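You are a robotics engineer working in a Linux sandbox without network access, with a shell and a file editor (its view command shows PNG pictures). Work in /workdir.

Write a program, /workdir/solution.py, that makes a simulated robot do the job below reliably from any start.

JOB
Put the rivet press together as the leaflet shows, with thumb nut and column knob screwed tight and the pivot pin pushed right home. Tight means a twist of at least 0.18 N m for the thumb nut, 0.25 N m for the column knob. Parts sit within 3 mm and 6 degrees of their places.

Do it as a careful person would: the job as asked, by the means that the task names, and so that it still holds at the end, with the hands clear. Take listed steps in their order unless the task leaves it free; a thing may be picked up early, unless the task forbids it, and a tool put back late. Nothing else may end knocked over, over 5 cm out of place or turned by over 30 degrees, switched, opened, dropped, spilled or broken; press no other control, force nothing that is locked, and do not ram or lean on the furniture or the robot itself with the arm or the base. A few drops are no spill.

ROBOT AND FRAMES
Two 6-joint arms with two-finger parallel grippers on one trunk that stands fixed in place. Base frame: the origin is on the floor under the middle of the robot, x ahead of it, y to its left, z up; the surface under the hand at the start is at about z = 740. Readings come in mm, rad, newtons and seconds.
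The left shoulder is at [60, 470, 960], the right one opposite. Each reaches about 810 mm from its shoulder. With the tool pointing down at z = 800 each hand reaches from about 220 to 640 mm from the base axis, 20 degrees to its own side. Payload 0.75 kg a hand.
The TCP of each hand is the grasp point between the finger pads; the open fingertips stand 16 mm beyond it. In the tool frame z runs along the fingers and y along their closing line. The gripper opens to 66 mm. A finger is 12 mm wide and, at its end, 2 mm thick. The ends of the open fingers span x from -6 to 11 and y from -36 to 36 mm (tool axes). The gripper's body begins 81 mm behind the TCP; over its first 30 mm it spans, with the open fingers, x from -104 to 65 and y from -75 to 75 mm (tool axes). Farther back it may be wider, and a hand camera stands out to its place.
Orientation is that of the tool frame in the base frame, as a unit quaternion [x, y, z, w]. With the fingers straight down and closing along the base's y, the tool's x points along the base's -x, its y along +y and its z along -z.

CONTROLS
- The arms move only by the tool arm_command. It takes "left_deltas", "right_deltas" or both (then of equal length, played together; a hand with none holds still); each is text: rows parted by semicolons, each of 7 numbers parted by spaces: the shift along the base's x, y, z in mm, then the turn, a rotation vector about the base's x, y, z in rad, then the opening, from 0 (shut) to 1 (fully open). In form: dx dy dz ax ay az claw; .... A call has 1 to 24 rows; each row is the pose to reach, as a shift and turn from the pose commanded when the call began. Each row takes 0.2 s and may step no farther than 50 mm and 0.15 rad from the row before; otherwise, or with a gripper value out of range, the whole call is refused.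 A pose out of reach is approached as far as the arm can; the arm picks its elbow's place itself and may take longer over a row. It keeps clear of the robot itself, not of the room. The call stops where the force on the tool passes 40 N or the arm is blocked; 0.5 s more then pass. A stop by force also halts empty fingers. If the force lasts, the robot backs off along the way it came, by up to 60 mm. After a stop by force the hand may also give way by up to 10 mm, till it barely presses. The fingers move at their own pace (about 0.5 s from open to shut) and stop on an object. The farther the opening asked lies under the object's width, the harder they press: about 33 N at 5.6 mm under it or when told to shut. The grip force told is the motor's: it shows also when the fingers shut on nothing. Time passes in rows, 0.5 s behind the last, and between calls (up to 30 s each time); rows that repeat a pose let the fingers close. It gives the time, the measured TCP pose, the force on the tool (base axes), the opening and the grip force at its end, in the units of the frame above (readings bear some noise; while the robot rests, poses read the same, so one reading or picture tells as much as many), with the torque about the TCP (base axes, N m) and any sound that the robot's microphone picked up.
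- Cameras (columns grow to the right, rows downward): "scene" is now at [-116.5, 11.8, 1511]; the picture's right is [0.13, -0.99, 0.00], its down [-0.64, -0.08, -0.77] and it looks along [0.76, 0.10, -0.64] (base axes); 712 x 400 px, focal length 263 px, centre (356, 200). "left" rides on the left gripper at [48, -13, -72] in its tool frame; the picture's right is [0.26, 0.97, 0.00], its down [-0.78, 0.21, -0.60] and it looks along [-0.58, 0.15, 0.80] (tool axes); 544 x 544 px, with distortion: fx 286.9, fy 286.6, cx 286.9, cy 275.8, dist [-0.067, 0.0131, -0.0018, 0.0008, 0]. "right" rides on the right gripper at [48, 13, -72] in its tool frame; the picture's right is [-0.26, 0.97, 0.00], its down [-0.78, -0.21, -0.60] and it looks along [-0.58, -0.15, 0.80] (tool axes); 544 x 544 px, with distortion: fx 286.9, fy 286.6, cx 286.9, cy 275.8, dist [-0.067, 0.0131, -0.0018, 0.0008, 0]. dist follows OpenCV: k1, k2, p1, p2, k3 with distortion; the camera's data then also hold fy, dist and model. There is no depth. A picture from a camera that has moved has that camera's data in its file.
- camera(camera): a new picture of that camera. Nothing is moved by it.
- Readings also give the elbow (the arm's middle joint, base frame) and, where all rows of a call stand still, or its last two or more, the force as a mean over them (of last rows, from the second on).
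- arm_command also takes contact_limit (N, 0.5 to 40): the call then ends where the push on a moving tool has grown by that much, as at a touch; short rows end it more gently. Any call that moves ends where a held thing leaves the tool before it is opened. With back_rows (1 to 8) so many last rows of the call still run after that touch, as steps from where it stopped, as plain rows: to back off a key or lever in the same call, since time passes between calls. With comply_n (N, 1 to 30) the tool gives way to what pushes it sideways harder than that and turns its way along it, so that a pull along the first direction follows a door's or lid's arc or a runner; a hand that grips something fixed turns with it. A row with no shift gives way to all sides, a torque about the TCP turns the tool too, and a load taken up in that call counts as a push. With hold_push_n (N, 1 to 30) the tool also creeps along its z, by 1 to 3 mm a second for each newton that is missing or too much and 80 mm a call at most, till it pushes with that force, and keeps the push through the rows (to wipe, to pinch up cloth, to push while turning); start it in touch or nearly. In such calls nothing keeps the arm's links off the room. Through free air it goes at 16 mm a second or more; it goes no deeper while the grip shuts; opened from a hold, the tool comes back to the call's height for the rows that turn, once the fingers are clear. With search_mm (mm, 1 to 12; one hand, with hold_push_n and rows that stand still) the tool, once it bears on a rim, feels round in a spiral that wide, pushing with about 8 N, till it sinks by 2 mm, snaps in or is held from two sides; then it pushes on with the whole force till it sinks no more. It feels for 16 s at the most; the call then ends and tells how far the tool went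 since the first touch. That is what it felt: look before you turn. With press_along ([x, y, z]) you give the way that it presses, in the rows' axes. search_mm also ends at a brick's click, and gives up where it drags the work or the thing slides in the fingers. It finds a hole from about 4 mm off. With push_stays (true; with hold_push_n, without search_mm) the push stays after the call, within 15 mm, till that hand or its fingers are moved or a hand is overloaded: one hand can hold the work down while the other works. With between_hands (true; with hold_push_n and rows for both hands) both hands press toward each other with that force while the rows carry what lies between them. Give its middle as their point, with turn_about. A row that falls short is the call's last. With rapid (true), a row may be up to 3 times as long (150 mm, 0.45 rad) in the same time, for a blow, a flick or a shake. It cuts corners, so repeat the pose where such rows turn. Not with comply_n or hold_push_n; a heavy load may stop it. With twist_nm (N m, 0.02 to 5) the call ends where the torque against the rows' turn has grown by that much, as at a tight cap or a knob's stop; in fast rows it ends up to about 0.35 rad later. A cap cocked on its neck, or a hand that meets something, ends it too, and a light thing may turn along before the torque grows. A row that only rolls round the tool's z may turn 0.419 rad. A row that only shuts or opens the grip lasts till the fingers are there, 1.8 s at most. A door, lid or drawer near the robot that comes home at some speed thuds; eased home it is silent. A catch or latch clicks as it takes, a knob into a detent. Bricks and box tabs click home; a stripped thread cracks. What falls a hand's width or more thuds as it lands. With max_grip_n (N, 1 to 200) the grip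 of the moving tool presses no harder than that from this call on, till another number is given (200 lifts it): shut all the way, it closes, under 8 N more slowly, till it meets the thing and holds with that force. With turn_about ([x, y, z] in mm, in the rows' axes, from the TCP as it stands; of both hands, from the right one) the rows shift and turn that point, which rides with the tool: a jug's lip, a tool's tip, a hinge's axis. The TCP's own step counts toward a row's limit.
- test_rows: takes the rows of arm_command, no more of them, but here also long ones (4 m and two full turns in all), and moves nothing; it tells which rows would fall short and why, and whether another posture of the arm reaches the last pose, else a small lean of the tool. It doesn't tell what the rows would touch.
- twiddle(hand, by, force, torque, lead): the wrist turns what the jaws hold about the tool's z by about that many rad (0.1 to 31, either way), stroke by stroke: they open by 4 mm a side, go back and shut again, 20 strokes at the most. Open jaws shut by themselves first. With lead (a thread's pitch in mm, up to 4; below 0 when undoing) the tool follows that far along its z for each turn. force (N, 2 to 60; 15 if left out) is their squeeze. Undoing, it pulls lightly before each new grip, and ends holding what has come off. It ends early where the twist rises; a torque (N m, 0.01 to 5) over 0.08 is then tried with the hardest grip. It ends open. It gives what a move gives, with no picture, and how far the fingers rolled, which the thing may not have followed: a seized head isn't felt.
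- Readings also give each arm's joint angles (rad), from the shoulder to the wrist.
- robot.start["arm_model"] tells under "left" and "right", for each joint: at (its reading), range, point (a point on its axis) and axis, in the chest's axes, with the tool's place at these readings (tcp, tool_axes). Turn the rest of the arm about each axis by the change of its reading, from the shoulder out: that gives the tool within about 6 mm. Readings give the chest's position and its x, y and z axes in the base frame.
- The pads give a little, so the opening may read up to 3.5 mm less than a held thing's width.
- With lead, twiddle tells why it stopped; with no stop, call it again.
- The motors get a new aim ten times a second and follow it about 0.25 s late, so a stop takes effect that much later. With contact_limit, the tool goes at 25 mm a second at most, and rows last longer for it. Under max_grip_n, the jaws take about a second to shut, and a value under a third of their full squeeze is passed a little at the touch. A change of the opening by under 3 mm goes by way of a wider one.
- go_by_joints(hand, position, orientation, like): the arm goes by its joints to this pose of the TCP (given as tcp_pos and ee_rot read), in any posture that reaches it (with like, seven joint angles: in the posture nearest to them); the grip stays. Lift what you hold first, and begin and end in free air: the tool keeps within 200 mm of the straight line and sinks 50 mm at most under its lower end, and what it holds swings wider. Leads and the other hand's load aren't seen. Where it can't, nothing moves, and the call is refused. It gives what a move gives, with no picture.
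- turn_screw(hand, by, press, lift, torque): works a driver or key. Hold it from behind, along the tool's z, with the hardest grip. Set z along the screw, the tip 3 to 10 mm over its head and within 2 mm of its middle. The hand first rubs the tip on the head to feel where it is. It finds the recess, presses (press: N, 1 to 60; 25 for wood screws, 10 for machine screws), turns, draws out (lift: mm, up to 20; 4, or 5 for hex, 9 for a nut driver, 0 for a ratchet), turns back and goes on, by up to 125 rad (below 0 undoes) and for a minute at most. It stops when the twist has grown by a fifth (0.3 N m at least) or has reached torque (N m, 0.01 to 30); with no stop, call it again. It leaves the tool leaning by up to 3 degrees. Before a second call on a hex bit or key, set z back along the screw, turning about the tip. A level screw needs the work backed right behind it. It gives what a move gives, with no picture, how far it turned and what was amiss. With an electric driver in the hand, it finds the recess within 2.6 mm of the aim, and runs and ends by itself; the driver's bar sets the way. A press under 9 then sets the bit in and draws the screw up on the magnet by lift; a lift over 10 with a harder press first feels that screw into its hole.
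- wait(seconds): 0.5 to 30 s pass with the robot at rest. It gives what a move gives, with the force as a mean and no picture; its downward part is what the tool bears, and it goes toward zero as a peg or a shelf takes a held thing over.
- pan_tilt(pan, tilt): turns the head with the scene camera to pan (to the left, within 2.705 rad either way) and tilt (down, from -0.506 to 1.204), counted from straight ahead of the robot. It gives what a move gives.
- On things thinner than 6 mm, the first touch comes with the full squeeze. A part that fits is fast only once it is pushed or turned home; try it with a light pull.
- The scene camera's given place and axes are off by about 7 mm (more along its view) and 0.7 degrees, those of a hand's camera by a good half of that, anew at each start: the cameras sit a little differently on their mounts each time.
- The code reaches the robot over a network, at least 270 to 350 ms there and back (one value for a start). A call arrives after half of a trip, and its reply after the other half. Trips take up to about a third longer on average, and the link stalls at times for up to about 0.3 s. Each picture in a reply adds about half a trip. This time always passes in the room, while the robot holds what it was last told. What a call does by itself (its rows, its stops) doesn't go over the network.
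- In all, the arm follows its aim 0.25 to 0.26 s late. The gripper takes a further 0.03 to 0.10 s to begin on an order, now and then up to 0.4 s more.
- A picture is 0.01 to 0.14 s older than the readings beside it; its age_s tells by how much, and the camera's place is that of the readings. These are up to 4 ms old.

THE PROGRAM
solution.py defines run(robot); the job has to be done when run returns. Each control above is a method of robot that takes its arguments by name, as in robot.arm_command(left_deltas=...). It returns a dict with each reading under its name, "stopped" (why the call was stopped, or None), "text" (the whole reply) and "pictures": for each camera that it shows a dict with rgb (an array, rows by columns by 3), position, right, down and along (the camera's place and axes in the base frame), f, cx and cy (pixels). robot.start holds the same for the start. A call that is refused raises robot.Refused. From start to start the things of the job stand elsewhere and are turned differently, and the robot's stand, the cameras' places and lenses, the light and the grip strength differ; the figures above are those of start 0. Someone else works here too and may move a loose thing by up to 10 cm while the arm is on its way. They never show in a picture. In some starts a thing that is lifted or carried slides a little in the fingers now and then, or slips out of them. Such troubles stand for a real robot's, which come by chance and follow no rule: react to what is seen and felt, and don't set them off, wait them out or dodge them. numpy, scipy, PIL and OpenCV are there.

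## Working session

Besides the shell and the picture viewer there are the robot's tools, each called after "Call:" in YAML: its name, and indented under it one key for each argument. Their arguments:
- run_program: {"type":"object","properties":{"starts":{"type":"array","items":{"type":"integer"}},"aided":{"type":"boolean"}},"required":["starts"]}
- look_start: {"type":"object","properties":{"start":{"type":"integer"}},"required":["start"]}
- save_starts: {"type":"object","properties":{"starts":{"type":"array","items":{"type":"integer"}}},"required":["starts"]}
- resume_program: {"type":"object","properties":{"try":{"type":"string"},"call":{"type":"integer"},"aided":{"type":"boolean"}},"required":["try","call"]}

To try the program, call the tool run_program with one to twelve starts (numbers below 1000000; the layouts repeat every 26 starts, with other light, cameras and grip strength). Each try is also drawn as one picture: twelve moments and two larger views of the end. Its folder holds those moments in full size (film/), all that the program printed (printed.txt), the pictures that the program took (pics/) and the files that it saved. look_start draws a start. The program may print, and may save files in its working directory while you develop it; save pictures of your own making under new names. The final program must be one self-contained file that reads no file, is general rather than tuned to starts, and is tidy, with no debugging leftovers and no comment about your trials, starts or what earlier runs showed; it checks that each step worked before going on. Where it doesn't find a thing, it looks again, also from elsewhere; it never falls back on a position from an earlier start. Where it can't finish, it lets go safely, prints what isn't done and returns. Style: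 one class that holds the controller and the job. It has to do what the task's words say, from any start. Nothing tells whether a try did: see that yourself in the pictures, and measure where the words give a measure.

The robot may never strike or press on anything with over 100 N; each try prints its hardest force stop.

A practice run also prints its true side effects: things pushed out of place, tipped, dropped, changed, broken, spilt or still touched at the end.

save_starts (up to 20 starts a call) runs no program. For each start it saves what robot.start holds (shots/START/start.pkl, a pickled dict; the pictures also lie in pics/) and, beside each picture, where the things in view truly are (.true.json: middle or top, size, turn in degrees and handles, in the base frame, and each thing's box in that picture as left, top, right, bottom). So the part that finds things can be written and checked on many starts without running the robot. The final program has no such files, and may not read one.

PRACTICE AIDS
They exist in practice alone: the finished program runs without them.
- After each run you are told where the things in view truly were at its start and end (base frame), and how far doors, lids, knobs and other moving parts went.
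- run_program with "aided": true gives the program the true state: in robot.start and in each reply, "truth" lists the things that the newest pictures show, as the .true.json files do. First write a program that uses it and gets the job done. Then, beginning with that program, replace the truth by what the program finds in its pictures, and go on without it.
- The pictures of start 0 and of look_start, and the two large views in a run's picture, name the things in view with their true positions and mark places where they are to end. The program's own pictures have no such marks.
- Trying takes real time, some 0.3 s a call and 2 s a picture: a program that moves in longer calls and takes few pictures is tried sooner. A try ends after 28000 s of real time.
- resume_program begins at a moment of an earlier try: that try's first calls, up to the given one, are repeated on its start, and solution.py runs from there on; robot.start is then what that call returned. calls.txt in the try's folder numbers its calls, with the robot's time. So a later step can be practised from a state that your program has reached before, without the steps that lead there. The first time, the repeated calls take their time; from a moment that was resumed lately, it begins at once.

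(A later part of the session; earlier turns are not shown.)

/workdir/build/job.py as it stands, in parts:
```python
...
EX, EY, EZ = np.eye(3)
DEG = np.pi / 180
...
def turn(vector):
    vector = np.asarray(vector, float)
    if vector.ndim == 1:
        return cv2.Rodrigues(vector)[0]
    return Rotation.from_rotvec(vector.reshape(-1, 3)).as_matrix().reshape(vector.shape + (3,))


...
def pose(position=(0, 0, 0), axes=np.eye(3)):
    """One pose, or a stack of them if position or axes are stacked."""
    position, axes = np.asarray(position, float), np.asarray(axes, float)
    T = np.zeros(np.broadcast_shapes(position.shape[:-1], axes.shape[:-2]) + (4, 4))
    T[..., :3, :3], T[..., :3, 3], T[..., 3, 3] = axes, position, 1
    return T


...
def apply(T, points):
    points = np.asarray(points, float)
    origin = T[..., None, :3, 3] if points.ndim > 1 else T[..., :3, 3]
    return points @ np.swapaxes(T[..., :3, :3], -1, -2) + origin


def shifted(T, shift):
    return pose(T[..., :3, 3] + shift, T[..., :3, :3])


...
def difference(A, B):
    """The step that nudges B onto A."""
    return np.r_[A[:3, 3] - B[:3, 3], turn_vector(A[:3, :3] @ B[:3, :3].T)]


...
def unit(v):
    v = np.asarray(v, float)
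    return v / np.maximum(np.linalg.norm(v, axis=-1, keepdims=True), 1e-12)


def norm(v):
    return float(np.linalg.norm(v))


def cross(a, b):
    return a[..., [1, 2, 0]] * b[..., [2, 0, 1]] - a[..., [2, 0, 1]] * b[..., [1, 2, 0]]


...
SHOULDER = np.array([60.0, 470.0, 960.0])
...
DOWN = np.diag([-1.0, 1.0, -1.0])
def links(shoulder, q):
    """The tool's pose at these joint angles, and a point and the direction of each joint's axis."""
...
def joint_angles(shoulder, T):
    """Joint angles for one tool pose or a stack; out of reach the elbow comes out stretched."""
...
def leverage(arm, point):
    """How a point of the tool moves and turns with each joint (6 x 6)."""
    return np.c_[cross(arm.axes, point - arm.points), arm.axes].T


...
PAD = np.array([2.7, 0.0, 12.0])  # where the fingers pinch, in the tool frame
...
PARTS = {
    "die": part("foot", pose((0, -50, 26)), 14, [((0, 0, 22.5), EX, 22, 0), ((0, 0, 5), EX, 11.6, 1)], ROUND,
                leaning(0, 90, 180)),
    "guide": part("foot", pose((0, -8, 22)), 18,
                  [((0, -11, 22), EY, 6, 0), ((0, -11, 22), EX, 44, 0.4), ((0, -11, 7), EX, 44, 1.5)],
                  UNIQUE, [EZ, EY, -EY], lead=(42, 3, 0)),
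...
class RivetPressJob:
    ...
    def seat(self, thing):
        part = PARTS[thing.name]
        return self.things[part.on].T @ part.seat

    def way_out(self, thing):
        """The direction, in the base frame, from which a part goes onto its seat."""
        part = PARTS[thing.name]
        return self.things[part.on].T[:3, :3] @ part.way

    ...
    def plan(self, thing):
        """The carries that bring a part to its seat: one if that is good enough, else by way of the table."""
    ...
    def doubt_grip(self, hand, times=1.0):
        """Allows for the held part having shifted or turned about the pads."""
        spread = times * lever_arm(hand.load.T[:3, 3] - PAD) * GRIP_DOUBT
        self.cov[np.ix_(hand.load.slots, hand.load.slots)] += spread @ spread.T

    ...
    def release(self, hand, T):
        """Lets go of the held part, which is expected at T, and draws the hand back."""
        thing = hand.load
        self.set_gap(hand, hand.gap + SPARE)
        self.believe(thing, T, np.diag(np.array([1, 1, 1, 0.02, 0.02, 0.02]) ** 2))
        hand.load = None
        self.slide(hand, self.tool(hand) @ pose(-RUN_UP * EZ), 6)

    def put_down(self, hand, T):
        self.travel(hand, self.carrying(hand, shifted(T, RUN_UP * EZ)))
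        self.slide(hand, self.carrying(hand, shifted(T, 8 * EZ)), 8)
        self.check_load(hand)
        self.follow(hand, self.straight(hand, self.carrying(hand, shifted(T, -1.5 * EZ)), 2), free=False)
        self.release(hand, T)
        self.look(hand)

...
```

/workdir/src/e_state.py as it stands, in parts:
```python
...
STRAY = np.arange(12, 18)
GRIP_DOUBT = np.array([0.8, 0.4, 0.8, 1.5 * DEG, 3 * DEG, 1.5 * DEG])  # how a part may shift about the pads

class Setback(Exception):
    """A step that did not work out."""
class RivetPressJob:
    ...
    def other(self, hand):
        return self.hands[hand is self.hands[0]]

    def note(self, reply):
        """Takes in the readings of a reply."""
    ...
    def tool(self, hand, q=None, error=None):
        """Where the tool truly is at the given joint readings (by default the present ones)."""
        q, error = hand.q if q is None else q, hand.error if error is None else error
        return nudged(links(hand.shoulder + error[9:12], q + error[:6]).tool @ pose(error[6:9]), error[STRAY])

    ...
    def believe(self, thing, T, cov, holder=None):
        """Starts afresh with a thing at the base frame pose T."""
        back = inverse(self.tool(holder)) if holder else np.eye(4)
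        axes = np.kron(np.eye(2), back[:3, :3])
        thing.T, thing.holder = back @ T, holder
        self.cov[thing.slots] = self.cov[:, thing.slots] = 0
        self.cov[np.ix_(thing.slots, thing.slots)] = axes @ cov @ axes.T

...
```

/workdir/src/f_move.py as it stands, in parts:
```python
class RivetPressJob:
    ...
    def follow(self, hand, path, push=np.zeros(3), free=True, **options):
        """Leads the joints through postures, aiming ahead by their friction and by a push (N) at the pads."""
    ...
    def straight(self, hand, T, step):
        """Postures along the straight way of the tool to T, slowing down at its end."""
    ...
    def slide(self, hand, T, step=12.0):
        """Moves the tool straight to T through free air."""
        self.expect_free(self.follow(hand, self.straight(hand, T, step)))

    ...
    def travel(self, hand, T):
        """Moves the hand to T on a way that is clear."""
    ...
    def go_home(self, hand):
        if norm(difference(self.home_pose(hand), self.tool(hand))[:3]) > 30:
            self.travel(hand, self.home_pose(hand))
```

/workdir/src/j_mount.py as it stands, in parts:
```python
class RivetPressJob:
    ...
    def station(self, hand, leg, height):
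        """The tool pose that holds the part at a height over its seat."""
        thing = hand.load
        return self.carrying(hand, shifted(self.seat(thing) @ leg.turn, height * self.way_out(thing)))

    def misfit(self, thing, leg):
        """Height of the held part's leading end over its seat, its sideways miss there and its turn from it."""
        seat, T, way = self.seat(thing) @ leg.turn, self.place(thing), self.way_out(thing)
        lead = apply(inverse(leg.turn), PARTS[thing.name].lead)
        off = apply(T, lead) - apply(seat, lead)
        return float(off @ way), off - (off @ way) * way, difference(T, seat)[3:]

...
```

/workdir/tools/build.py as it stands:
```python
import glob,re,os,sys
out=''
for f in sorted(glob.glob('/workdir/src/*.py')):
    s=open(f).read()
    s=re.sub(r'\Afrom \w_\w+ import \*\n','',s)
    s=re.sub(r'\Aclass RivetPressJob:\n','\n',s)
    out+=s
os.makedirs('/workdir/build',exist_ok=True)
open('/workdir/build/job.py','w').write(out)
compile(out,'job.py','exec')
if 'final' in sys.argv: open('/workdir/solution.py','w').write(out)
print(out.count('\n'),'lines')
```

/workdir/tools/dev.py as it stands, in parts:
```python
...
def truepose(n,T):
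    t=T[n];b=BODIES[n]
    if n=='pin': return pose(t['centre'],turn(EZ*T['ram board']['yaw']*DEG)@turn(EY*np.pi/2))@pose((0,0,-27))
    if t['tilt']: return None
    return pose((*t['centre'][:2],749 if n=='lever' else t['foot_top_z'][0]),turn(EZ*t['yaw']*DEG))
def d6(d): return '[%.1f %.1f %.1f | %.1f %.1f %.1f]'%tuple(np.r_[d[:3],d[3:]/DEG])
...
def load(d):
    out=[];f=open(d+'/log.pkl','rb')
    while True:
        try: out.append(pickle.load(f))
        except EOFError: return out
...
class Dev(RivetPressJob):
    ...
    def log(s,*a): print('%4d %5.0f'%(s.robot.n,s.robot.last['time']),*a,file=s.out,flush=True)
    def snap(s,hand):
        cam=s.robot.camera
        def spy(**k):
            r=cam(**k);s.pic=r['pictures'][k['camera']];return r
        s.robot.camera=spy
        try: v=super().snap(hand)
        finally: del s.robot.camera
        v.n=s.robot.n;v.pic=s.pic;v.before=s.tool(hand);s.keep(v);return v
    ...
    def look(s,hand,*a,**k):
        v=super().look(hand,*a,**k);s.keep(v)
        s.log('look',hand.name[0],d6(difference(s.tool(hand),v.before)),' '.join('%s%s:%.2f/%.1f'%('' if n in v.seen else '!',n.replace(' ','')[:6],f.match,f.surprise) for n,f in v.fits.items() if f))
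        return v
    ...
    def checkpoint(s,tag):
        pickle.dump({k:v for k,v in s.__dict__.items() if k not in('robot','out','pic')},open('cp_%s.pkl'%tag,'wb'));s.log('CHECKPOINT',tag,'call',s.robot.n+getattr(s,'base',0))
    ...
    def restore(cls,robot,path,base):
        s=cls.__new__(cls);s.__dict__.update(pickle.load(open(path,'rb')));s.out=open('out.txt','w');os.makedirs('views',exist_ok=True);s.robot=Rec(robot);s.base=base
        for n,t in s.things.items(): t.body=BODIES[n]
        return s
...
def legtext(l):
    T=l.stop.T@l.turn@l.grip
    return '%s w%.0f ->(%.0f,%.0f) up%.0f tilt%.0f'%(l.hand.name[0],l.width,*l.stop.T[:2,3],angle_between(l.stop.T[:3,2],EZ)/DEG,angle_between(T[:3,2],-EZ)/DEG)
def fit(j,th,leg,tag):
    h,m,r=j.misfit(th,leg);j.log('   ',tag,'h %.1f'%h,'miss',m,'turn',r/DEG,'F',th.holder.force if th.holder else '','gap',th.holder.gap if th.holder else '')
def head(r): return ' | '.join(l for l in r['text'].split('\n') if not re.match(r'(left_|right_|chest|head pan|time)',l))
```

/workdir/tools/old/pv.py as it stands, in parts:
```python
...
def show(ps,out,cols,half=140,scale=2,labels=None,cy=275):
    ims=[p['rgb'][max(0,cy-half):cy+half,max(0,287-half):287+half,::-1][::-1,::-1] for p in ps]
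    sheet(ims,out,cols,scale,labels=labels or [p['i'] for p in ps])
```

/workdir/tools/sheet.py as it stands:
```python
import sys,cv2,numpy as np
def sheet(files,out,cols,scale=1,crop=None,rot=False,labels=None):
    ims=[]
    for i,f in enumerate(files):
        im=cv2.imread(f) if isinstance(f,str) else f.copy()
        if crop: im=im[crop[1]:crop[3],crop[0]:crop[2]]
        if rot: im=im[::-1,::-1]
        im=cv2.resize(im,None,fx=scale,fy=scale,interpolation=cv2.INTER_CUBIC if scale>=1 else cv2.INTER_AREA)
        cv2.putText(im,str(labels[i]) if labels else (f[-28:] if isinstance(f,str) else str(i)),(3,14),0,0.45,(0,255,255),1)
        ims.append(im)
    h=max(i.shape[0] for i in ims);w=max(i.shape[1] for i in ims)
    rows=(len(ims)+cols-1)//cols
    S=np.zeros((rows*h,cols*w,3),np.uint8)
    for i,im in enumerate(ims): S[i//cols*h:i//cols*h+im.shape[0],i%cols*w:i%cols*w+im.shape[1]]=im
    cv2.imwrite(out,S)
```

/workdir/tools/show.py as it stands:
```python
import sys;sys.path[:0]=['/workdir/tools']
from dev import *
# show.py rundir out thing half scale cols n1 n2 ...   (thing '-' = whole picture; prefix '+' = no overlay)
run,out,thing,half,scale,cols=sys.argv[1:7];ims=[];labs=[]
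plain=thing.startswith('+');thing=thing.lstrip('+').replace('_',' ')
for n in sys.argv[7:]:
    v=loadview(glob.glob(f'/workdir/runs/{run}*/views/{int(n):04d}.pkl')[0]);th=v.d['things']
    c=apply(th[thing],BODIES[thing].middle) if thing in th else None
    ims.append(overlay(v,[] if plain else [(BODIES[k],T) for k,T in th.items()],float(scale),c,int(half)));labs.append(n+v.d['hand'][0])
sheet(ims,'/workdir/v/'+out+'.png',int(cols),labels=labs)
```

View /workdir/v/a.png

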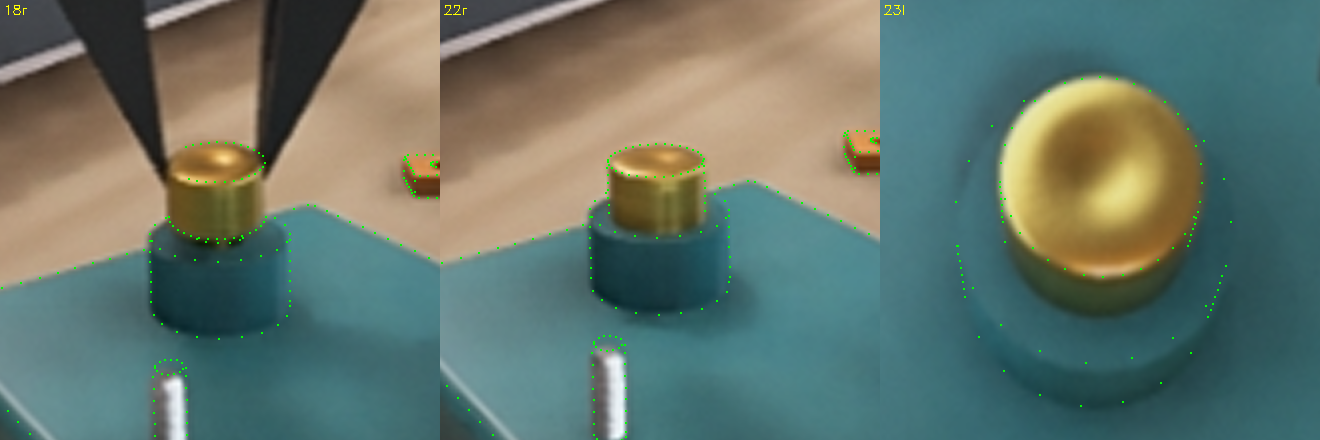

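```bash
cd /workdir; sed -i 's/GRIP_DOUBT = np.array(\[0.8, 0.4, 0.8,/GRIP_DOUBT = np.array([0.8, 0.8, 0.8,/' src/e_state.py
cat >> src/j_mount.py <<'E'

    def feel_in(self, hand, leg):
        """Feels the part into its opening; returns how far it still stands over its seat."""
        self.press(hand, -self.way_out(hand.load), 8, search_mm=3)
        self.doubt_grip(hand)
        self.look(hand)
        self.look(self.other(hand))
        return self.misfit(hand.load, leg)[0]

    def enter(self, hand, leg):
        """Brings the held part to its opening and sets it in."""
        thing, part = hand.load, PARTS[hand.load.name]
        self.travel(hand, self.station(hand, leg, part.depth + 25))
        for _ in range(4):
            self.hover(hand, leg)
            if self.feel_in(hand, leg) < part.depth - 2.5 and norm(self.misfit(thing, leg)[1]) < 3:
                return
            self.follow(hand, self.straight(hand, shifted(self.tool(hand), 20 * self.way_out(thing)), 4), free=False)
        raise Setback("it does not go in")

    def push_home(self, hand, leg):
        thing = hand.load
        for _ in range(3):
            self.follow(hand, self.straight(hand, self.station(hand, leg, 0), 2.5), push=-5 * self.way_out(thing),
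                        free=False)
            if self.misfit(thing, leg)[0] < 1.5 or self.feel_in(hand, leg) < 1.5:
                return
        raise Setback("it sticks")
E
cat >> tools/dev.py <<'E'
class Loud(Dev):
    def hover(s,h,leg): super().hover(h,leg);fit(s,h.load,leg,'hover')
    def press(s,h,*a,**k):
        z=s.robot.last['time'];r=super().press(h,*a,**k);m=re.search(r'first touch: (\[.*?\])',s.robot.last['text']);s.log('press',m and m.group(1),'%.0fs'%(s.robot.last['time']-z))
        if h.load and hasattr(s,'leg'): fit(s,h.load,s.leg,'pressed')
        return r
    def feel_in(s,h,leg): r=super().feel_in(h,leg);fit(s,h.load,leg,'felt');return r
    def push_home(s,h,leg): super().push_home(h,leg);fit(s,h.load,leg,'home')
    def pick(s,th,leg):
        s.leg=leg;s.log('PICK',th.name,legtext(leg));super().pick(th,leg);s.log('gap',leg.hand.gap,'inhand',d6(difference(leg.grip@th.T,pose())),'F',leg.hand.force)
    def reseed(s,n):
        for h in s.hands:
            if not h.load: s.snap(h)
        s.believe(s.things[n],truepose(n,s.robot.truth),np.diag(np.array([2,2,.5,.005,.005,.03])**2));s.log('reseed',n,s.things[n].T[:3,3])
    def fetch(s,n):
        th=s.things[n]
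        for _ in range(4):
            leg=s.plan(th)[0];s.go_home(s.other(leg.hand))
            try: s.pick(th,leg)
            except Setback as e:
                s.log('setback',e)
                if leg.hand.load: raise
                s.slide(leg.hand,shifted(s.tool(leg.hand),70*EZ));s.reseed(n);continue
            if leg.stop.reserved is None: return leg
            s.put_down(leg.hand,leg.stop.T@leg.turn)
E
cat > tools/out.sh <<'E'
#!/bin/bash
# out.sh RUN [all]
f=$(ls /workdir/runs/$1*/out.txt); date
for g in $f; do echo "== $g"
sed -E 's/(left|right) joints allow[^|]*\|//; s/; the commanded pose is now the measured one//; s/stopped in row [0-9]+ \((left|right) hand\): //; s/ +/ /g' $g | { if [ "$2" = all ]; then cat; else grep -v -e ' look ' -e 'sank and bears'; fi; } | cut -c1-260
done
E
chmod +x tools/out.sh; python3 tools/build.py
cat > solution.py <<'E'
import sys;sys.path[:0]=['/workdir/tools']
from dev import *
def run(robot):
    j=Loud.restore(robot,'/workdir/runs/017_start10/cp_die.pkl',55)
    try:
      for n in ('die','guide','thumb nut'):
        th=j.things[n]
        if n=='die': leg=j.leg;h=leg.hand;j.feel_in(h,leg)
        else: leg=j.fetch(n);h=leg.hand;j.checkpoint(n[:3]+'0');j.enter(h,leg)
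        m=j.other(h)
        if PARTS[n].twist:
            j.go_home(m);j.checkpoint(n[:3])
            for k in range(2):
                r=j.note(j.robot.twiddle(hand=h.name,by=12,force=15,torque=0.24,lead=1.0));j.log(head(r));fit(j,th,leg,'twiddled');j.log(h.q/DEG)
                j.snap(h)
            break
        j.push_home(h,leg)
        j.release(h,j.seat(th)@leg.turn);j.look(m);j.look(h);fit(j,th,leg,'released')
    except Exception: j.log(traceback.format_exc())
    j.checkpoint('end')
E
```

```text
1315 lines
```

Call:
resume_program:
  try: "017_start10"
  call: 55
  aided: true

```text
start 10: the program ran to its end; ended at 304 s after 67 calls; force stops 0; side effects: press nut is still touched; picture: runs/018_start10/film.png
truly, at the start (base frame, mm): press foot middle [392.0, 72.0, 805.0], turned -117.0 degrees; brass die middle [408.0, 409.0, 754.0], turned 76.0 degrees; edge guide middle [383.0, 278.0, 756.0], turned -150.0 degrees; column spacer middle [467.0, 459.0, 781.0], turned -45.0 degrees; press head middle [607.0, 81.0, 784.0], turned -12.0 degrees; return spring middle [543.0, -99.0, 762.0], turned 127.0 degrees; press ram middle [496.0, -362.0, 785.0], turned -4.0 degrees; press lever middle [543.0, -245.0, 785.0], turned -90.0 degrees; pivot pin middle [478.0, -159.0, 765.0], turned 156.0 degrees; thumb nut middle [512.0, 250.0, 767.0], turned 138.0 degrees; column knob middle [569.0, 365.0, 764.0], turned 52.0 degrees; die board middle [554.0, 352.0, 750.0], turned -91.0 degrees; ram board middle [543.0, -170.0, 759.0], turned -90.0 degrees; leaflet middle [802.0, 151.0, 873.0], turned -89.0 degrees
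truly, at the end (base frame, mm): press foot middle [392.0, 72.0, 805.0], turned -117.0 degrees; brass die middle [347.0, 95.0, 780.0], turned 34.0 degrees; edge guide middle [416.0, 60.0, 780.0], turned -118.0 degrees; press head middle [607.0, 81.0, 784.0], turned -12.0 degrees; return spring middle [543.0, -99.0, 762.0], turned 127.0 degrees; press ram middle [496.0, -362.0, 785.0], turned -4.0 degrees; press lever middle [543.0, -245.0, 785.0], turned -90.0 degrees; pivot pin middle [478.0, -159.0, 765.0], turned 156.0 degrees; thumb nut middle [371.0, 39.0, 807.0], turned 108.0 degrees; column knob middle [569.0, 365.0, 764.0], turned 52.0 degrees; ram board middle [543.0, -170.0, 759.0], turned -90.0 degrees; die board middle [554.0, 352.0, 750.0], turned -91.0 degrees; leaflet middle [802.0, 151.0, 873.0], turned -89.0 degrees
```

```bash
cd /workdir; tools/out.sh 018
```

```text
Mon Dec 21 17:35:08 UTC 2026
== /workdir/runs/018_start10/out.txt
 2 146 press None 20s
 2 146 pressed h -3.6 miss [ 0.9 -0.8 0. ] turn [-0.9 -0.4 -0.4] F [ 0. -1.4 5.9] gap 20.0
 4 146 felt h -2.1 miss [ 0.2 -0.2 0. ] turn [-0.9 -0.8 -0.7] F [ 0. -1.4 5.9] gap 20.0
 5 149 home h -2.1 miss [-0.2 -0.1 -0. ] turn [ 0.1 -0. 0. ] F [-3.9 3.3 3.7] gap 20.0
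 9 153 released h -2.0 miss [-0.1 -0.1 0. ] turn [-0.6 -0.4 -0. ] F gap 
 11 162 PICK guide l w44 ->(385,75) up0 tilt10
 13 165 setback it is not where it was
 16 168 reseed guide [368. 361. 740.]
 16 168 PICK guide l w44 ->(385,75) up0 tilt10
 24 183 gap 43.0 inhand [1.8 -3.0 -0.4 | -1.7 -0.4 -0.1] F [-0.3 -0.2 -4.3]
 24 183 CHECKPOINT gui0 call 79
 30 200 hover h 20.2 miss [ 1. 1.1 -0. ] turn [ 0.2 -0.1 0.4] F [ 0.5 -0.7 0.8] gap 43.0
 31 212 press [1.2, 0.8, -9.6] 12s
 31 212 pressed h 7.2 miss [ 0.8 0.6 -0. ] turn [-0.4 -0.3 -3.7] F [-1. 1.3 8.5] gap 43.6
 33 212 felt h 11.0 miss [-1.9 0.9 -0. ] turn [-1.6 4. -6.4] F [-1. 1.3 8.5] gap 43.6
 35 225 press [-4.8, 1.4, -5.1] 8s
 35 225 pressed h 3.5 miss [-0.9 0.6 -0. ] turn [-0.1 -0.9 -0.5] F [-3.2 4.5 8.9] gap 45.3
 37 225 felt h 3.2 miss [-1.1 0.7 -0. ] turn [-0.2 -1. -0.5] F [-3.2 4.5 8.9] gap 45.3
 39 236 press [-1.7, 0.2, -9.1] 7s
 39 236 pressed h -13.6 miss [ 1.9 -4.3 0. ] turn [-1.6 -0.6 0.2] F [-1.7 0.8 6.7] gap 42.7
 41 236 felt h -13.7 miss [ 2.3 -4.4 0. ] turn [-1.7 -0.7 0.3] F [-1.7 0.8 6.7] gap 42.7
 41 236 home h -13.7 miss [ 2.3 -4.4 0. ] turn [-1.7 -0.7 0.3] F [-1.7 0.8 6.7] gap 42.7
 45 242 released h 0.0 miss [0. 0. 0.] turn [-0. -0. 0.] F gap 
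 46 249 PICK thumb nut l w26 ->(369,36) up0 tilt0
 54 263 gap 25.1 inhand [-1.3 0.3 -0.5 | 0.3 0.2 -0.0] F [-0.4 0.1 -4.1]
 54 263 CHECKPOINT thu0 call 109
 61 287 hover h 18.5 miss [ 2.4 -1.4 0. ] turn [-0.8 -0.5 0.1] F [-2.2 1.2 4.9] gap 25.1
 62 296 press [8.9, -0.4, -20.2] 9s
 62 296 pressed h -1.8 miss [11.6 -2.2 0. ] turn [-1.4 -0.9 0.6] F [-0. -1.7 7.3] gap 25.1
 64 296 felt h -0.7 miss [13. -6.1 0. ] turn [-6.4 -3.4 1.1] F [-0. -1.7 7.3] gap 25.1
 67 303 Traceback (most recent call last):
 File "solution.py", line 9, in run
 else: leg=j.fetch(n);h=leg.hand;j.checkpoint(n[:3]+'0');j.enter(h,leg)
 ~~~~~~~^^^^^^^
 File "/workdir/build/job.py", line 1302, in enter
 self.hover(hand, leg)
 ~~~~~~~~~~^^^^^^^^^^^
 File "/workdir/tools/dev.py", line 112, in hover
 def hover(s,h,leg): super().hover(h,leg);fit(s,h.load,leg,'hover')
 ~~~~~~~~~~~~~^^^^^^^
 File "/workdir/build/job.py", line 1285, in hover
 self.watch(hand, apply(self.place(thing), near))
 ~~~~~~~~~~^^^^^^^^^^^^^^^^^^^^^^^^^^^^^^^^^^^^^^
 File "/workdir/build/job.py", line 1275, in watch
 self.go_to_first(mate, self.viewpoints(mate, points, cost, self.obstacles(mate), self.standing(),
 ~~~~~~~~~~~~~~~~^^^^^^^^^^^^^^^^^^^^^^^^^^^^^^^^^^^^^^^^^^^^^^^^^^^^^^^^^^^^^^^^^^^^^^^^^^^^^^^^^
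 hand_solids(self.tool(hand), hand.gap)))
 ^^^^^^^^^^^^^^^^^^^^^^^^^^^^^^^^^^^^^^^^
 File "/workdir/build/job.py", line 1081, in go_to_first

 67 303 CHECKPOINT end call 122
```

```bash
cd /workdir; tools/out.sh 018 all | grep look | sed -n '9,30p'; ls runs/018*/views; python3 tools/show.py 018 a guide 120 1.8 3 24 29 33 37 41 44
```

```text
 27 191 look l [0.1 0.4 -1.0 | -0.2 0.0 0.1] foot:0.67/1.5 guide:0.75/0.9 head:0.68/0.8 die:0.81/2.1
 29 197 look r [-0.6 -0.0 -1.0 | 0.3 0.0 0.3] foot:0.63/1.6 guide:0.72/2.8 die:0.79/1.2 head:0.87/1.5
 32 212 look l [0.1 -0.4 0.5 | 0.2 0.0 -0.0] foot:0.63/1.4 !guide:0.24/2.3 die:0.83/1.2 head:0.69/1.1 !ramboa:0.77/1.5 spring:0.53/3.1
 33 212 look r [-0.2 -0.2 -0.2 | 0.0 -0.1 -0.1] foot:0.59/2.1 guide:0.36/3.7 die:0.82/0.7 head:0.85/2.5
 36 225 look l [-0.1 0.1 -0.2 | -0.0 -0.1 -0.0] foot:0.62/0.7 !guide:0.24/1.9 die:0.80/1.3 head:0.71/0.7
 37 225 look r [-0.0 -0.0 -0.0 | -0.0 0.0 0.0] foot:0.55/1.2 !guide:0.18/3.3 head:0.81/2.5
 40 236 look l [0.3 -0.0 -0.1 | -0.1 -0.1 0.1] foot:0.49/1.3 !guide:0.90/3.0 die:0.71/1.7 head:0.66/1.4
 41 236 look r [-0.0 -0.0 0.0 | 0.0 -0.0 -0.0] foot:0.53/0.5 !guide:0.22/5.3 head:0.77/2.6
 44 242 look r [0.0 0.0 -0.1 | 0.0 -0.0 -0.0] foot:0.56/0.5 !guide:0.18/3.0 die:0.73/1.1 head:0.88/0.9
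 45 242 look l [-0.7 -0.1 -0.0 | 0.2 0.1 -0.1] foot:0.64/1.1 !guide:0.25/4.7 head:0.72/0.3 die:0.83/2.9 ramboa:0.78/0.6 spring:0.59/2.2
 48 253 look l [0.1 -0.5 0.7 | -0.3 -0.1 0.1] dieboa:0.57/1.9 thumbn:0.64/2.3 knob:0.80/2.7
 50 256 look l [0.2 0.9 -0.4 | 0.2 -0.0 0.0] dieboa:0.62/3.0 thumbn:0.64/2.2 knob:0.67/3.5
 54 263 look l [-0.3 -0.9 0.1 | -0.0 -0.2 0.0] dieboa:0.52/2.1 thumbn:0.66/1.7 knob:0.79/1.7
 57 270 look l [0.3 -0.3 -1.0 | 0.1 -0.1 0.1] foot:0.73/1.6 !guide:0.34/3.0 ramboa:0.63/2.6 lever:0.73/0.6 thumbn:0.56/1.2 die:0.77/1.2 pin:0.68/0.5 spring:0.71/0.3
 60 284 look r [-0.1 0.3 0.1 | 0.1 0.0 0.4] foot:0.49/1.5 !guide:0.26/5.5 ramboa:0.77/1.7 head:0.66/0.8 thumbn:0.69/2.0 die:0.94/1.3 spring:0.68/1.0 pin:0.76/0.1
 63 296 look l [0.2 -0.4 -0.1 | -0.0 0.1 -0.1] foot:0.67/1.6 !guide:0.14/3.5 ramboa:0.67/1.5 lever:0.71/0.7 thumbn:0.58/2.2 spring:0.65/0.6 pin:0.68/0.6
 64 296 look r [-0.0 -0.3 0.1 | -0.0 -0.1 0.0] foot:0.49/1.5 !guide:0.26/2.8 ramboa:0.76/1.7 head:0.64/1.0 thumbn:0.73/3.2 die:0.92/1.3 spring:0.63/1.3 pin:0.73/0.7
 67 303 look l [-0.1 0.1 -0.1 | 0.0 -0.0 0.1] foot:0.65/0.8 !guide:0.12/3.8 ramboa:0.64/1.0 lever:0.75/0.2 thumbn:0.52/0.8 die:0.61/1.0 pin:0.64/0.3 spring:0.68/0.5
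 raise Setback("there is no way to a place to look from")
job.Setback: there is no way to a place to look from
0003.pkl
0004.pkl
0008.pkl
0009.pkl
0013.pkl
0015.pkl
0016.pkl
0018.pkl
0020.pkl
0024.pkl
0027.pkl
0029.pkl
0032.pkl
0033.pkl
0036.pkl
0037.pkl
0040.pkl
0041.pkl
0044.pkl
0045.pkl
0048.pkl
0050.pkl
0054.pkl
0057.pkl
0060.pkl
0063.pkl
0064.pkl
0067.pkl
```

View /workdir/v/a.png

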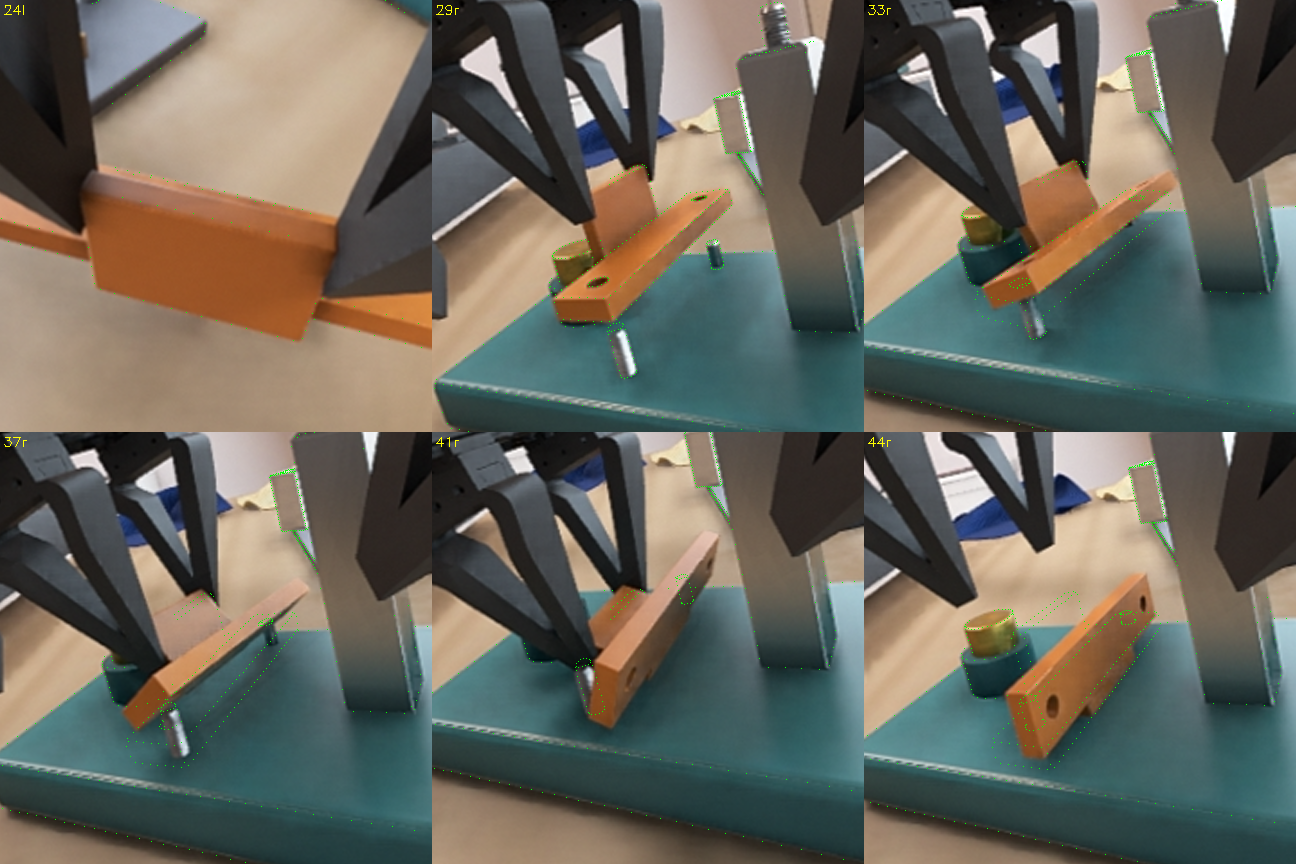

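```bash
cd /workdir; cat runs/014*/solution.py | head -50
```

```text
import sys;sys.path.insert(0,'/workdir/tools')
from dev import *
def run(robot):
    j=Dev(robot);j.seed();R=np.random.default_rng(0);D=[]
    for h in j.hands: j.take_over(h);h.aim=h.read
    for h in j.hands: j.go_home(h)
    def both(aims):
        rows={}
        for h,A in zip(j.hands,aims):
            T=[links(h.shoulder,q).tool for q in A]
            rows[h.name+'_deltas']=';'.join(' '.join('%.5f'%x for x in np.r_[difference(t,h.aim),1]) for t in T);h.aim=T[-1]
        r=j.note(j.robot.arm_command(**rows));return r
    Q=[]
    for h in j.hands:
        T=pose((400,150*h.side,920),turn(EZ*-.8*h.side)@turn(EY*-.3)@DOWN);j.travel(h,T);Q.append(joint_angles(h.shoulder,h.aim))
    W=np.array([12,35,28,15,18,15])/1e3;prev=np.zeros(6)
    def go(tag,offs):
        r=both([[q+o for o in offs] for q in Q]);D.append((tag,offs[-1],Q,r))
    for k in range(36):
        s=R.choice([-1,1],6);far=-s*(2*W+.01)
        go('far',[prev+(far-prev)*t for t in (.25,.5,.75,1)])
        mode=k%3
        if mode==0: offs=[far*t for t in (.66,.33,0)]
        elif mode==1: offs=[far*t for t in (.7,.45,.3,.2,.12,.07,.03,0,0)]
        else: offs=[far*.5,far*.1]+[s*W*a for a in (.9,.9,-.7,-.7,.55,.55,-.4,-.4,.3,.3,-.2,-.2,.1,0)]
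        go('m%d'%mode,offs);D[-1]=D[-1]+(s,);prev=0*prev
        if k>=27 and mode==1:
            for i in range(1,11): go('stair',[s*.001*i])
            prev=s*.01
    pickle.dump(D,open('D.pkl','wb'))
```

```bash
cd /workdir; cat > solution.py <<'E'
import sys;sys.path.insert(0,'/workdir/tools')
from dev import *
def run(robot):
    j=Dev.restore(robot,'/workdir/runs/015_start10/cp_a.pkl',40);R=np.random.default_rng(0);D=[]
    def both(aims):
        rows={}
        for h,A in zip(j.hands,aims):
            T=[links(h.shoulder,q).tool for q in A]
            rows[h.name+'_deltas']=';'.join(' '.join('%.6f'%x for x in np.r_[difference(t,h.aim),1]) for t in T);h.aim=T[-1]
        return j.note(j.robot.arm_command(**rows))
    Q=[]
    for h in j.hands:
        T=pose((400,120*h.side,940),turn(EZ*-.8*h.side)@turn(EY*(-.3 if h.side<0 else 0))@DOWN);j.travel(h,T);Q.append(joint_angles(h.shoulder,h.aim))
    W=np.array([3,19,9,3,4.5,4])/1e3;s=np.array([1,1,-1,1,-1,1.])
    for k in range(75):
        mode=k%5;u=R.uniform(-1,1,6)*.003
        far=-s*(2*W+np.array([.008,.008,.008,.016,.016,.016])*(2.5 if mode in(1,3,4) else 1))
        if mode<2: offs=[far/2,far,far,far,0*far,0*far]
        elif mode==2: offs=[far/2,far,far]+[far*t for t in (.7,.45,.3,.2,.12,.07,.03,0,0)]
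        elif mode==3: m=-s*np.array([6,4,4,14,14,14])/1e3;offs=[far/2,far,far,(far+m)/2,m,m,m,0*m,0*m]
        else: offs=[far/2,far,far]+[far*t for t in (.75,.5,.25,0,0)]
        r=both([[q+u+o for o in offs] for q in Q]);D.append((mode,[q+u for q in Q],[h.q for h in j.hands],[r[h.name+'_joint angles'] for h in j.hands]))
    pickle.dump(D,open('D.pkl','wb'))
E
```

```text
(no output)
```

Call:
resume_program:
  try: "015_start10"
  call: 40

```text
start 10: the program ran to its end; ended at 292 s after 77 calls; force stops 0; side effects: none; picture: runs/019_start10/film.png
truly, at the start (base frame, mm): press foot middle [392.0, 72.0, 805.0], turned -117.0 degrees; brass die middle [408.0, 409.0, 754.0], turned 76.0 degrees; edge guide middle [383.0, 278.0, 756.0], turned -150.0 degrees; column spacer middle [467.0, 459.0, 781.0], turned -45.0 degrees; press head middle [607.0, 81.0, 784.0], turned -12.0 degrees; return spring middle [543.0, -99.0, 762.0], turned 127.0 degrees; press ram middle [496.0, -362.0, 785.0], turned -4.0 degrees; press lever middle [543.0, -245.0, 785.0], turned -90.0 degrees; pivot pin middle [478.0, -159.0, 765.0], turned 156.0 degrees; thumb nut middle [512.0, 250.0, 767.0], turned 138.0 degrees; column knob middle [569.0, 365.0, 764.0], turned 52.0 degrees; die board middle [554.0, 352.0, 750.0], turned -91.0 degrees; ram board middle [543.0, -170.0, 759.0], turned -90.0 degrees; leaflet middle [802.0, 151.0, 873.0], turned -89.0 degrees
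truly, at the end (base frame, mm): press foot middle [392.0, 72.0, 805.0], turned -117.0 degrees; brass die middle [408.0, 409.0, 754.0], turned 76.0 degrees; edge guide middle [383.0, 278.0, 756.0], turned -150.0 degrees; column spacer middle [467.0, 459.0, 781.0], turned -45.0 degrees; press head middle [607.0, 81.0, 784.0], turned -12.0 degrees; return spring middle [543.0, -99.0, 762.0], turned 127.0 degrees; press ram middle [496.0, -362.0, 785.0], turned -4.0 degrees; press lever middle [543.0, -245.0, 785.0], turned -90.0 degrees; pivot pin middle [478.0, -159.0, 765.0], turned 156.0 degrees; thumb nut middle [512.0, 250.0, 767.0], turned 138.0 degrees; column knob middle [569.0, 365.0, 764.0], turned 52.0 degrees; ram board middle [543.0, -170.0, 759.0], turned -90.0 degrees; die board middle [554.0, 352.0, 750.0], turned -91.0 degrees; leaflet middle [802.0, 151.0, 873.0], turned -89.0 degrees
```

```bash
cd /workdir; cat > /tmp/a.py <<'E'
import sys;sys.path.insert(0,'/workdir/tools')
from dev import *
D=pickle.load(open(glob.glob('/workdir/runs/019*/D.pkl')[0],'rb'));np.set_printoptions(precision=2)
for k,side in enumerate((1,-1)):
    S=SHOULDER*(1,side,1);arm=links(S,D[0][1][k]);J=leverage(arm,apply(arm.tool,PAD))[:3];rad=unit((arm.tool[:3,3]-S)*(1,1,0));B=np.array([rad,cross(EZ,rad),EZ])@J
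    print(D[0][1][k],'\n',B.round(0))
    for m in range(5):
        e=np.array([d[2][k]-d[1][k] for d in D if d[0]==m]);print(side,m,'mean',e.mean(0)*1e3,'std',e.std(0)*1e3,'tip',(e@B.T).std(0))
E
python3 /tmp/a.py
```

```text
[-0.82  0.49  1.24  0.05  1.41  0.02] 
 [[  -1.  -25. -261.    6. -212.    0.]
 [ 487.    0.    5.  209.    6.    3.]
 [   0. -487. -292.   10.    4.    0.]]
1 0 mean [-2.22  0.37 17.62 -2.8   1.54 -2.81] std [1.42 2.37 3.95 1.4  5.16 2.18] tip [0.56 0.55 0.77]
1 1 mean [-2.95  1.81 16.6  -1.87  2.47 -3.42] std [1.96 4.05 7.63 1.82 6.11 3.57] tip [0.87 0.81 1.08]
1 2 mean [-2.17  2.53 12.91 -2.25  4.05 -0.72] std [0.81 2.22 3.51 1.94 3.67 1.93] tip [0.54 0.32 0.56]
1 3 mean [-2.35  1.99 15.02 -2.28  1.71 -4.23] std [1.62 2.53 3.97 1.88 5.24 3.16] tip [0.59 0.65 0.66]
1 4 mean [-2.47  1.62 16.35 -1.96  3.54 -3.79] std [1.09 1.64 3.04 1.41 3.49 2.69] tip [0.46 0.46 0.43]
[ 0.82  0.31  1.57 -0.04  0.97 -0.02] 
 [[   0.  -27. -295.   -4. -204.   -0.]
 [ 491.   -0.   -4.  176.   -7.    3.]
 [   0. -491. -344.   -6.  -58.   -0.]]
-1 0 mean [-4.47  3.82  6.21 -1.14 13.15 -3.95] std [1.27 2.35 4.1  2.53 3.85 2.93] tip [0.65 0.77 0.68]
-1 1 mean [-3.62  3.21  8.25 -2.69 11.96 -3.62] std [1.98 1.93 3.51 2.93 3.13 5.06] tip [0.81 0.69 0.68]
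-1 2 mean [-3.49  3.38  6.12 -2.37 11.63 -4.47] std [0.68 1.41 2.04 1.85 2.69 2.12] tip [0.74 0.3  0.47]
-1 3 mean [-4.07  2.62  8.64 -2.21 11.24 -5.68] std [1.35 2.02 3.1  2.63 4.58 3.97] tip [0.6  0.54 0.71]
-1 4 mean [-4.37  2.64  8.18 -1.27 11.1  -4.77] std [1.17 1.99 3.76 3.17 4.39 2.74] tip [0.74 0.24 0.68]
```

```bash
cd /workdir; cat >> /tmp/a.py <<'E'
print()
for k in (0,1):
    for m in (0,2,4):
        d=[x for x in D if x[0]==m];enc=np.array([np.array(x[3][k])[[0,1,3,4,5,6]] for x in d]);aim=np.array([x[1][k] for x in d]);q=np.array([x[2][k] for x in d])
        sg=np.sign(np.round(enc.mean(0)/q.mean(0),1));sg[sg==0]=1
        print(k,m,'enc-q',((enc-q).std(0)*1e3),'enc-aim',(enc-aim).std(0)*1e3)
d=[x for x in D if x[0]==2]
print(np.array([(x[2][0]-x[1][0])*1e3 for x in d]).round(1))
L=load(glob.glob('/workdir/runs/019*')[0]);print(L[5][2]['left_ee_rot'],L[5][2]['left_tcp_pos'],L[5][2]['left_joint angles'],type(L[5][2]['left_ee_rot']))
E
python3 /tmp/a.py | tail -24
```

```text
-1 4 mean [-4.37  2.64  8.18 -1.27 11.1  -4.77] std [1.17 1.99 3.76 3.17 4.39 2.74] tip [0.74 0.24 0.68]

0 0 enc-q [4.01 0.95 1.25 5.   1.29 4.59] enc-aim [3.43 2.11 3.82 4.02 4.79 3.48]
0 2 enc-q [3.44 1.07 1.27 3.32 1.3  5.81] enc-aim [3.23 2.44 3.43 2.6  3.31 4.44]
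0 4 enc-q [2.15 0.94 1.34 5.16 0.99 6.5 ] enc-aim [2.34 1.78 3.15 4.39 3.21 4.72]
1 0 enc-q [0.66 0.72 1.13 1.2  1.29 1.49] enc-aim [1.44 2.07 3.4  2.12 3.23 3.29]
1 2 enc-q [0.84 0.65 1.   1.21 1.13 1.59] enc-aim [1.21 1.57 2.32 1.47 2.33 3.09]
1 4 enc-q [0.94 0.77 1.25 1.25 0.96 1.43] enc-aim [1.26 1.82 3.53 2.66 4.07 2.79]
[[-3.3  0.  15.3 -2.3  3.5 -1. ]
 [-1.1  2.3 12.6 -2.   7.5  2.8]
 [-2.2  2.9 11.6 -0.8  5.  -1.3]
 [-2.4  7.7  6.7 -1.5  7.7 -0.7]
 [-1.5  3.3 15.4 -1.7  0.5  2.1]
 [-2.2 -1.1 19.4 -3.  -1.8 -0.1]
 [-1.5  3.  14.3 -4.6  4.8 -2.8]
 [-3.3 -0.6 18.3 -0.6  2.2 -1.8]
 [-2.2  3.3  9.4 -3.5  7.6 -2.7]
 [-2.3  4.6 11.6 -4.3  5.1  1.3]
 [-2.7  3.8  9.  -1.   7.9  0.4]
 [-3.4 -0.3 15.8  2.4 -5.1 -3.3]
 [-2.5  3.8  8.3 -1.1  7.5 -1. ]
 [-1.4  3.2 12.8 -4.7  3.6  1.2]
 [-0.5  2.  13.2 -5.2  4.6 -3.9]]
[0.412, 0.911, 0.027, -0.003] [395.5, 120.4, 941.8] [0.826, 0.494, 0.0, 1.26, -0.047, 1.414, -0.019] <class 'list'>
```

```bash
cd /workdir; cat > solution.py <<'E'
import sys;sys.path.insert(0,'/workdir/tools')
from dev import *
def run(robot):
    j=Dev.restore(robot,'/workdir/runs/015_start10/cp_a.pkl',40);R=np.random.default_rng(0);D=[]
    def both(tag,offs):
        rows={}
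        for h,q in zip(j.hands,Q):
            T=[links(h.shoulder,q+o).tool for o in offs]
            rows[h.name+'_deltas']=';'.join(' '.join('%.6f'%x for x in np.r_[difference(t,h.aim),1]) for t in T);h.aim=T[-1]
        r=j.note(j.robot.arm_command(**rows));j.log(tag,offs[-1]*1e3,*[(h.q-q)*1e3 for h,q in zip(j.hands,Q)],np.array(r['right_joint angles'])[[0,1,3,4,5,6]]*1e3-Q[1]*1e3)
    Q=[]
    for h in j.hands:
        T=pose((400,120*h.side,940),turn(EZ*-.8*h.side)@turn(EY*(-.3 if h.side<0 else 0))@DOWN);j.travel(h,T);Q.append(joint_angles(h.shoulder,h.aim))
    W=np.array([3,19,9,3,4.5,4])/1e3;s=np.array([1,1,-1,1,-1,1.]);far=-s*(2*W+.015);Z=0*far
    both('go',[far/2,far,far]+[far*t for t in (.7,.45,.3,.2,.12,.07,.03,0)])
    for k in range(6): both('idle',[Z]*(2 if k<3 else 12))
    o=-s*W;both('mid',[o,o])
    for i in (0,1,2,4):
        for k in range(12):
            o=o.copy();o[i]=s[i]*(k*.0006*(1,1,2,0,2)[i]);both('q%d'%(i+1),[o,o])
        o=o.copy();o[i]-=s[i]*W[i]
E
```

```text
(no output)
```

Call:
resume_program:
  try: "015_start10"
  call: 40

```text
start 10: the program ran to its end; ended at 182 s after 58 calls; force stops 0; side effects: none; picture: runs/020_start10/film.png
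truly, at the start (base frame, mm): press foot middle [392.0, 72.0, 805.0], turned -117.0 degrees; brass die middle [408.0, 409.0, 754.0], turned 76.0 degrees; edge guide middle [383.0, 278.0, 756.0], turned -150.0 degrees; column spacer middle [467.0, 459.0, 781.0], turned -45.0 degrees; press head middle [607.0, 81.0, 784.0], turned -12.0 degrees; return spring middle [543.0, -99.0, 762.0], turned 127.0 degrees; press ram middle [496.0, -362.0, 785.0], turned -4.0 degrees; press lever middle [543.0, -245.0, 785.0], turned -90.0 degrees; pivot pin middle [478.0, -159.0, 765.0], turned 156.0 degrees; thumb nut middle [512.0, 250.0, 767.0], turned 138.0 degrees; column knob middle [569.0, 365.0, 764.0], turned 52.0 degrees; die board middle [554.0, 352.0, 750.0], turned -91.0 degrees; ram board middle [543.0, -170.0, 759.0], turned -90.0 degrees; leaflet middle [802.0, 151.0, 873.0], turned -89.0 degrees
truly, at the end (base frame, mm): press foot middle [392.0, 72.0, 805.0], turned -117.0 degrees; brass die middle [408.0, 409.0, 754.0], turned 76.0 degrees; edge guide middle [383.0, 278.0, 756.0], turned -150.0 degrees; column spacer middle [467.0, 459.0, 781.0], turned -45.0 degrees; press head middle [607.0, 81.0, 784.0], turned -12.0 degrees; return spring middle [543.0, -99.0, 762.0], turned 127.0 degrees; press ram middle [496.0, -362.0, 785.0], turned -4.0 degrees; press lever middle [543.0, -245.0, 785.0], turned -90.0 degrees; pivot pin middle [478.0, -159.0, 765.0], turned 156.0 degrees; thumb nut middle [512.0, 250.0, 767.0], turned 138.0 degrees; column knob middle [569.0, 365.0, 764.0], turned 52.0 degrees; ram board middle [543.0, -170.0, 759.0], turned -90.0 degrees; die board middle [554.0, 352.0, 750.0], turned -91.0 degrees; leaflet middle [802.0, 151.0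, 873.0], turned -89.0 degrees
```

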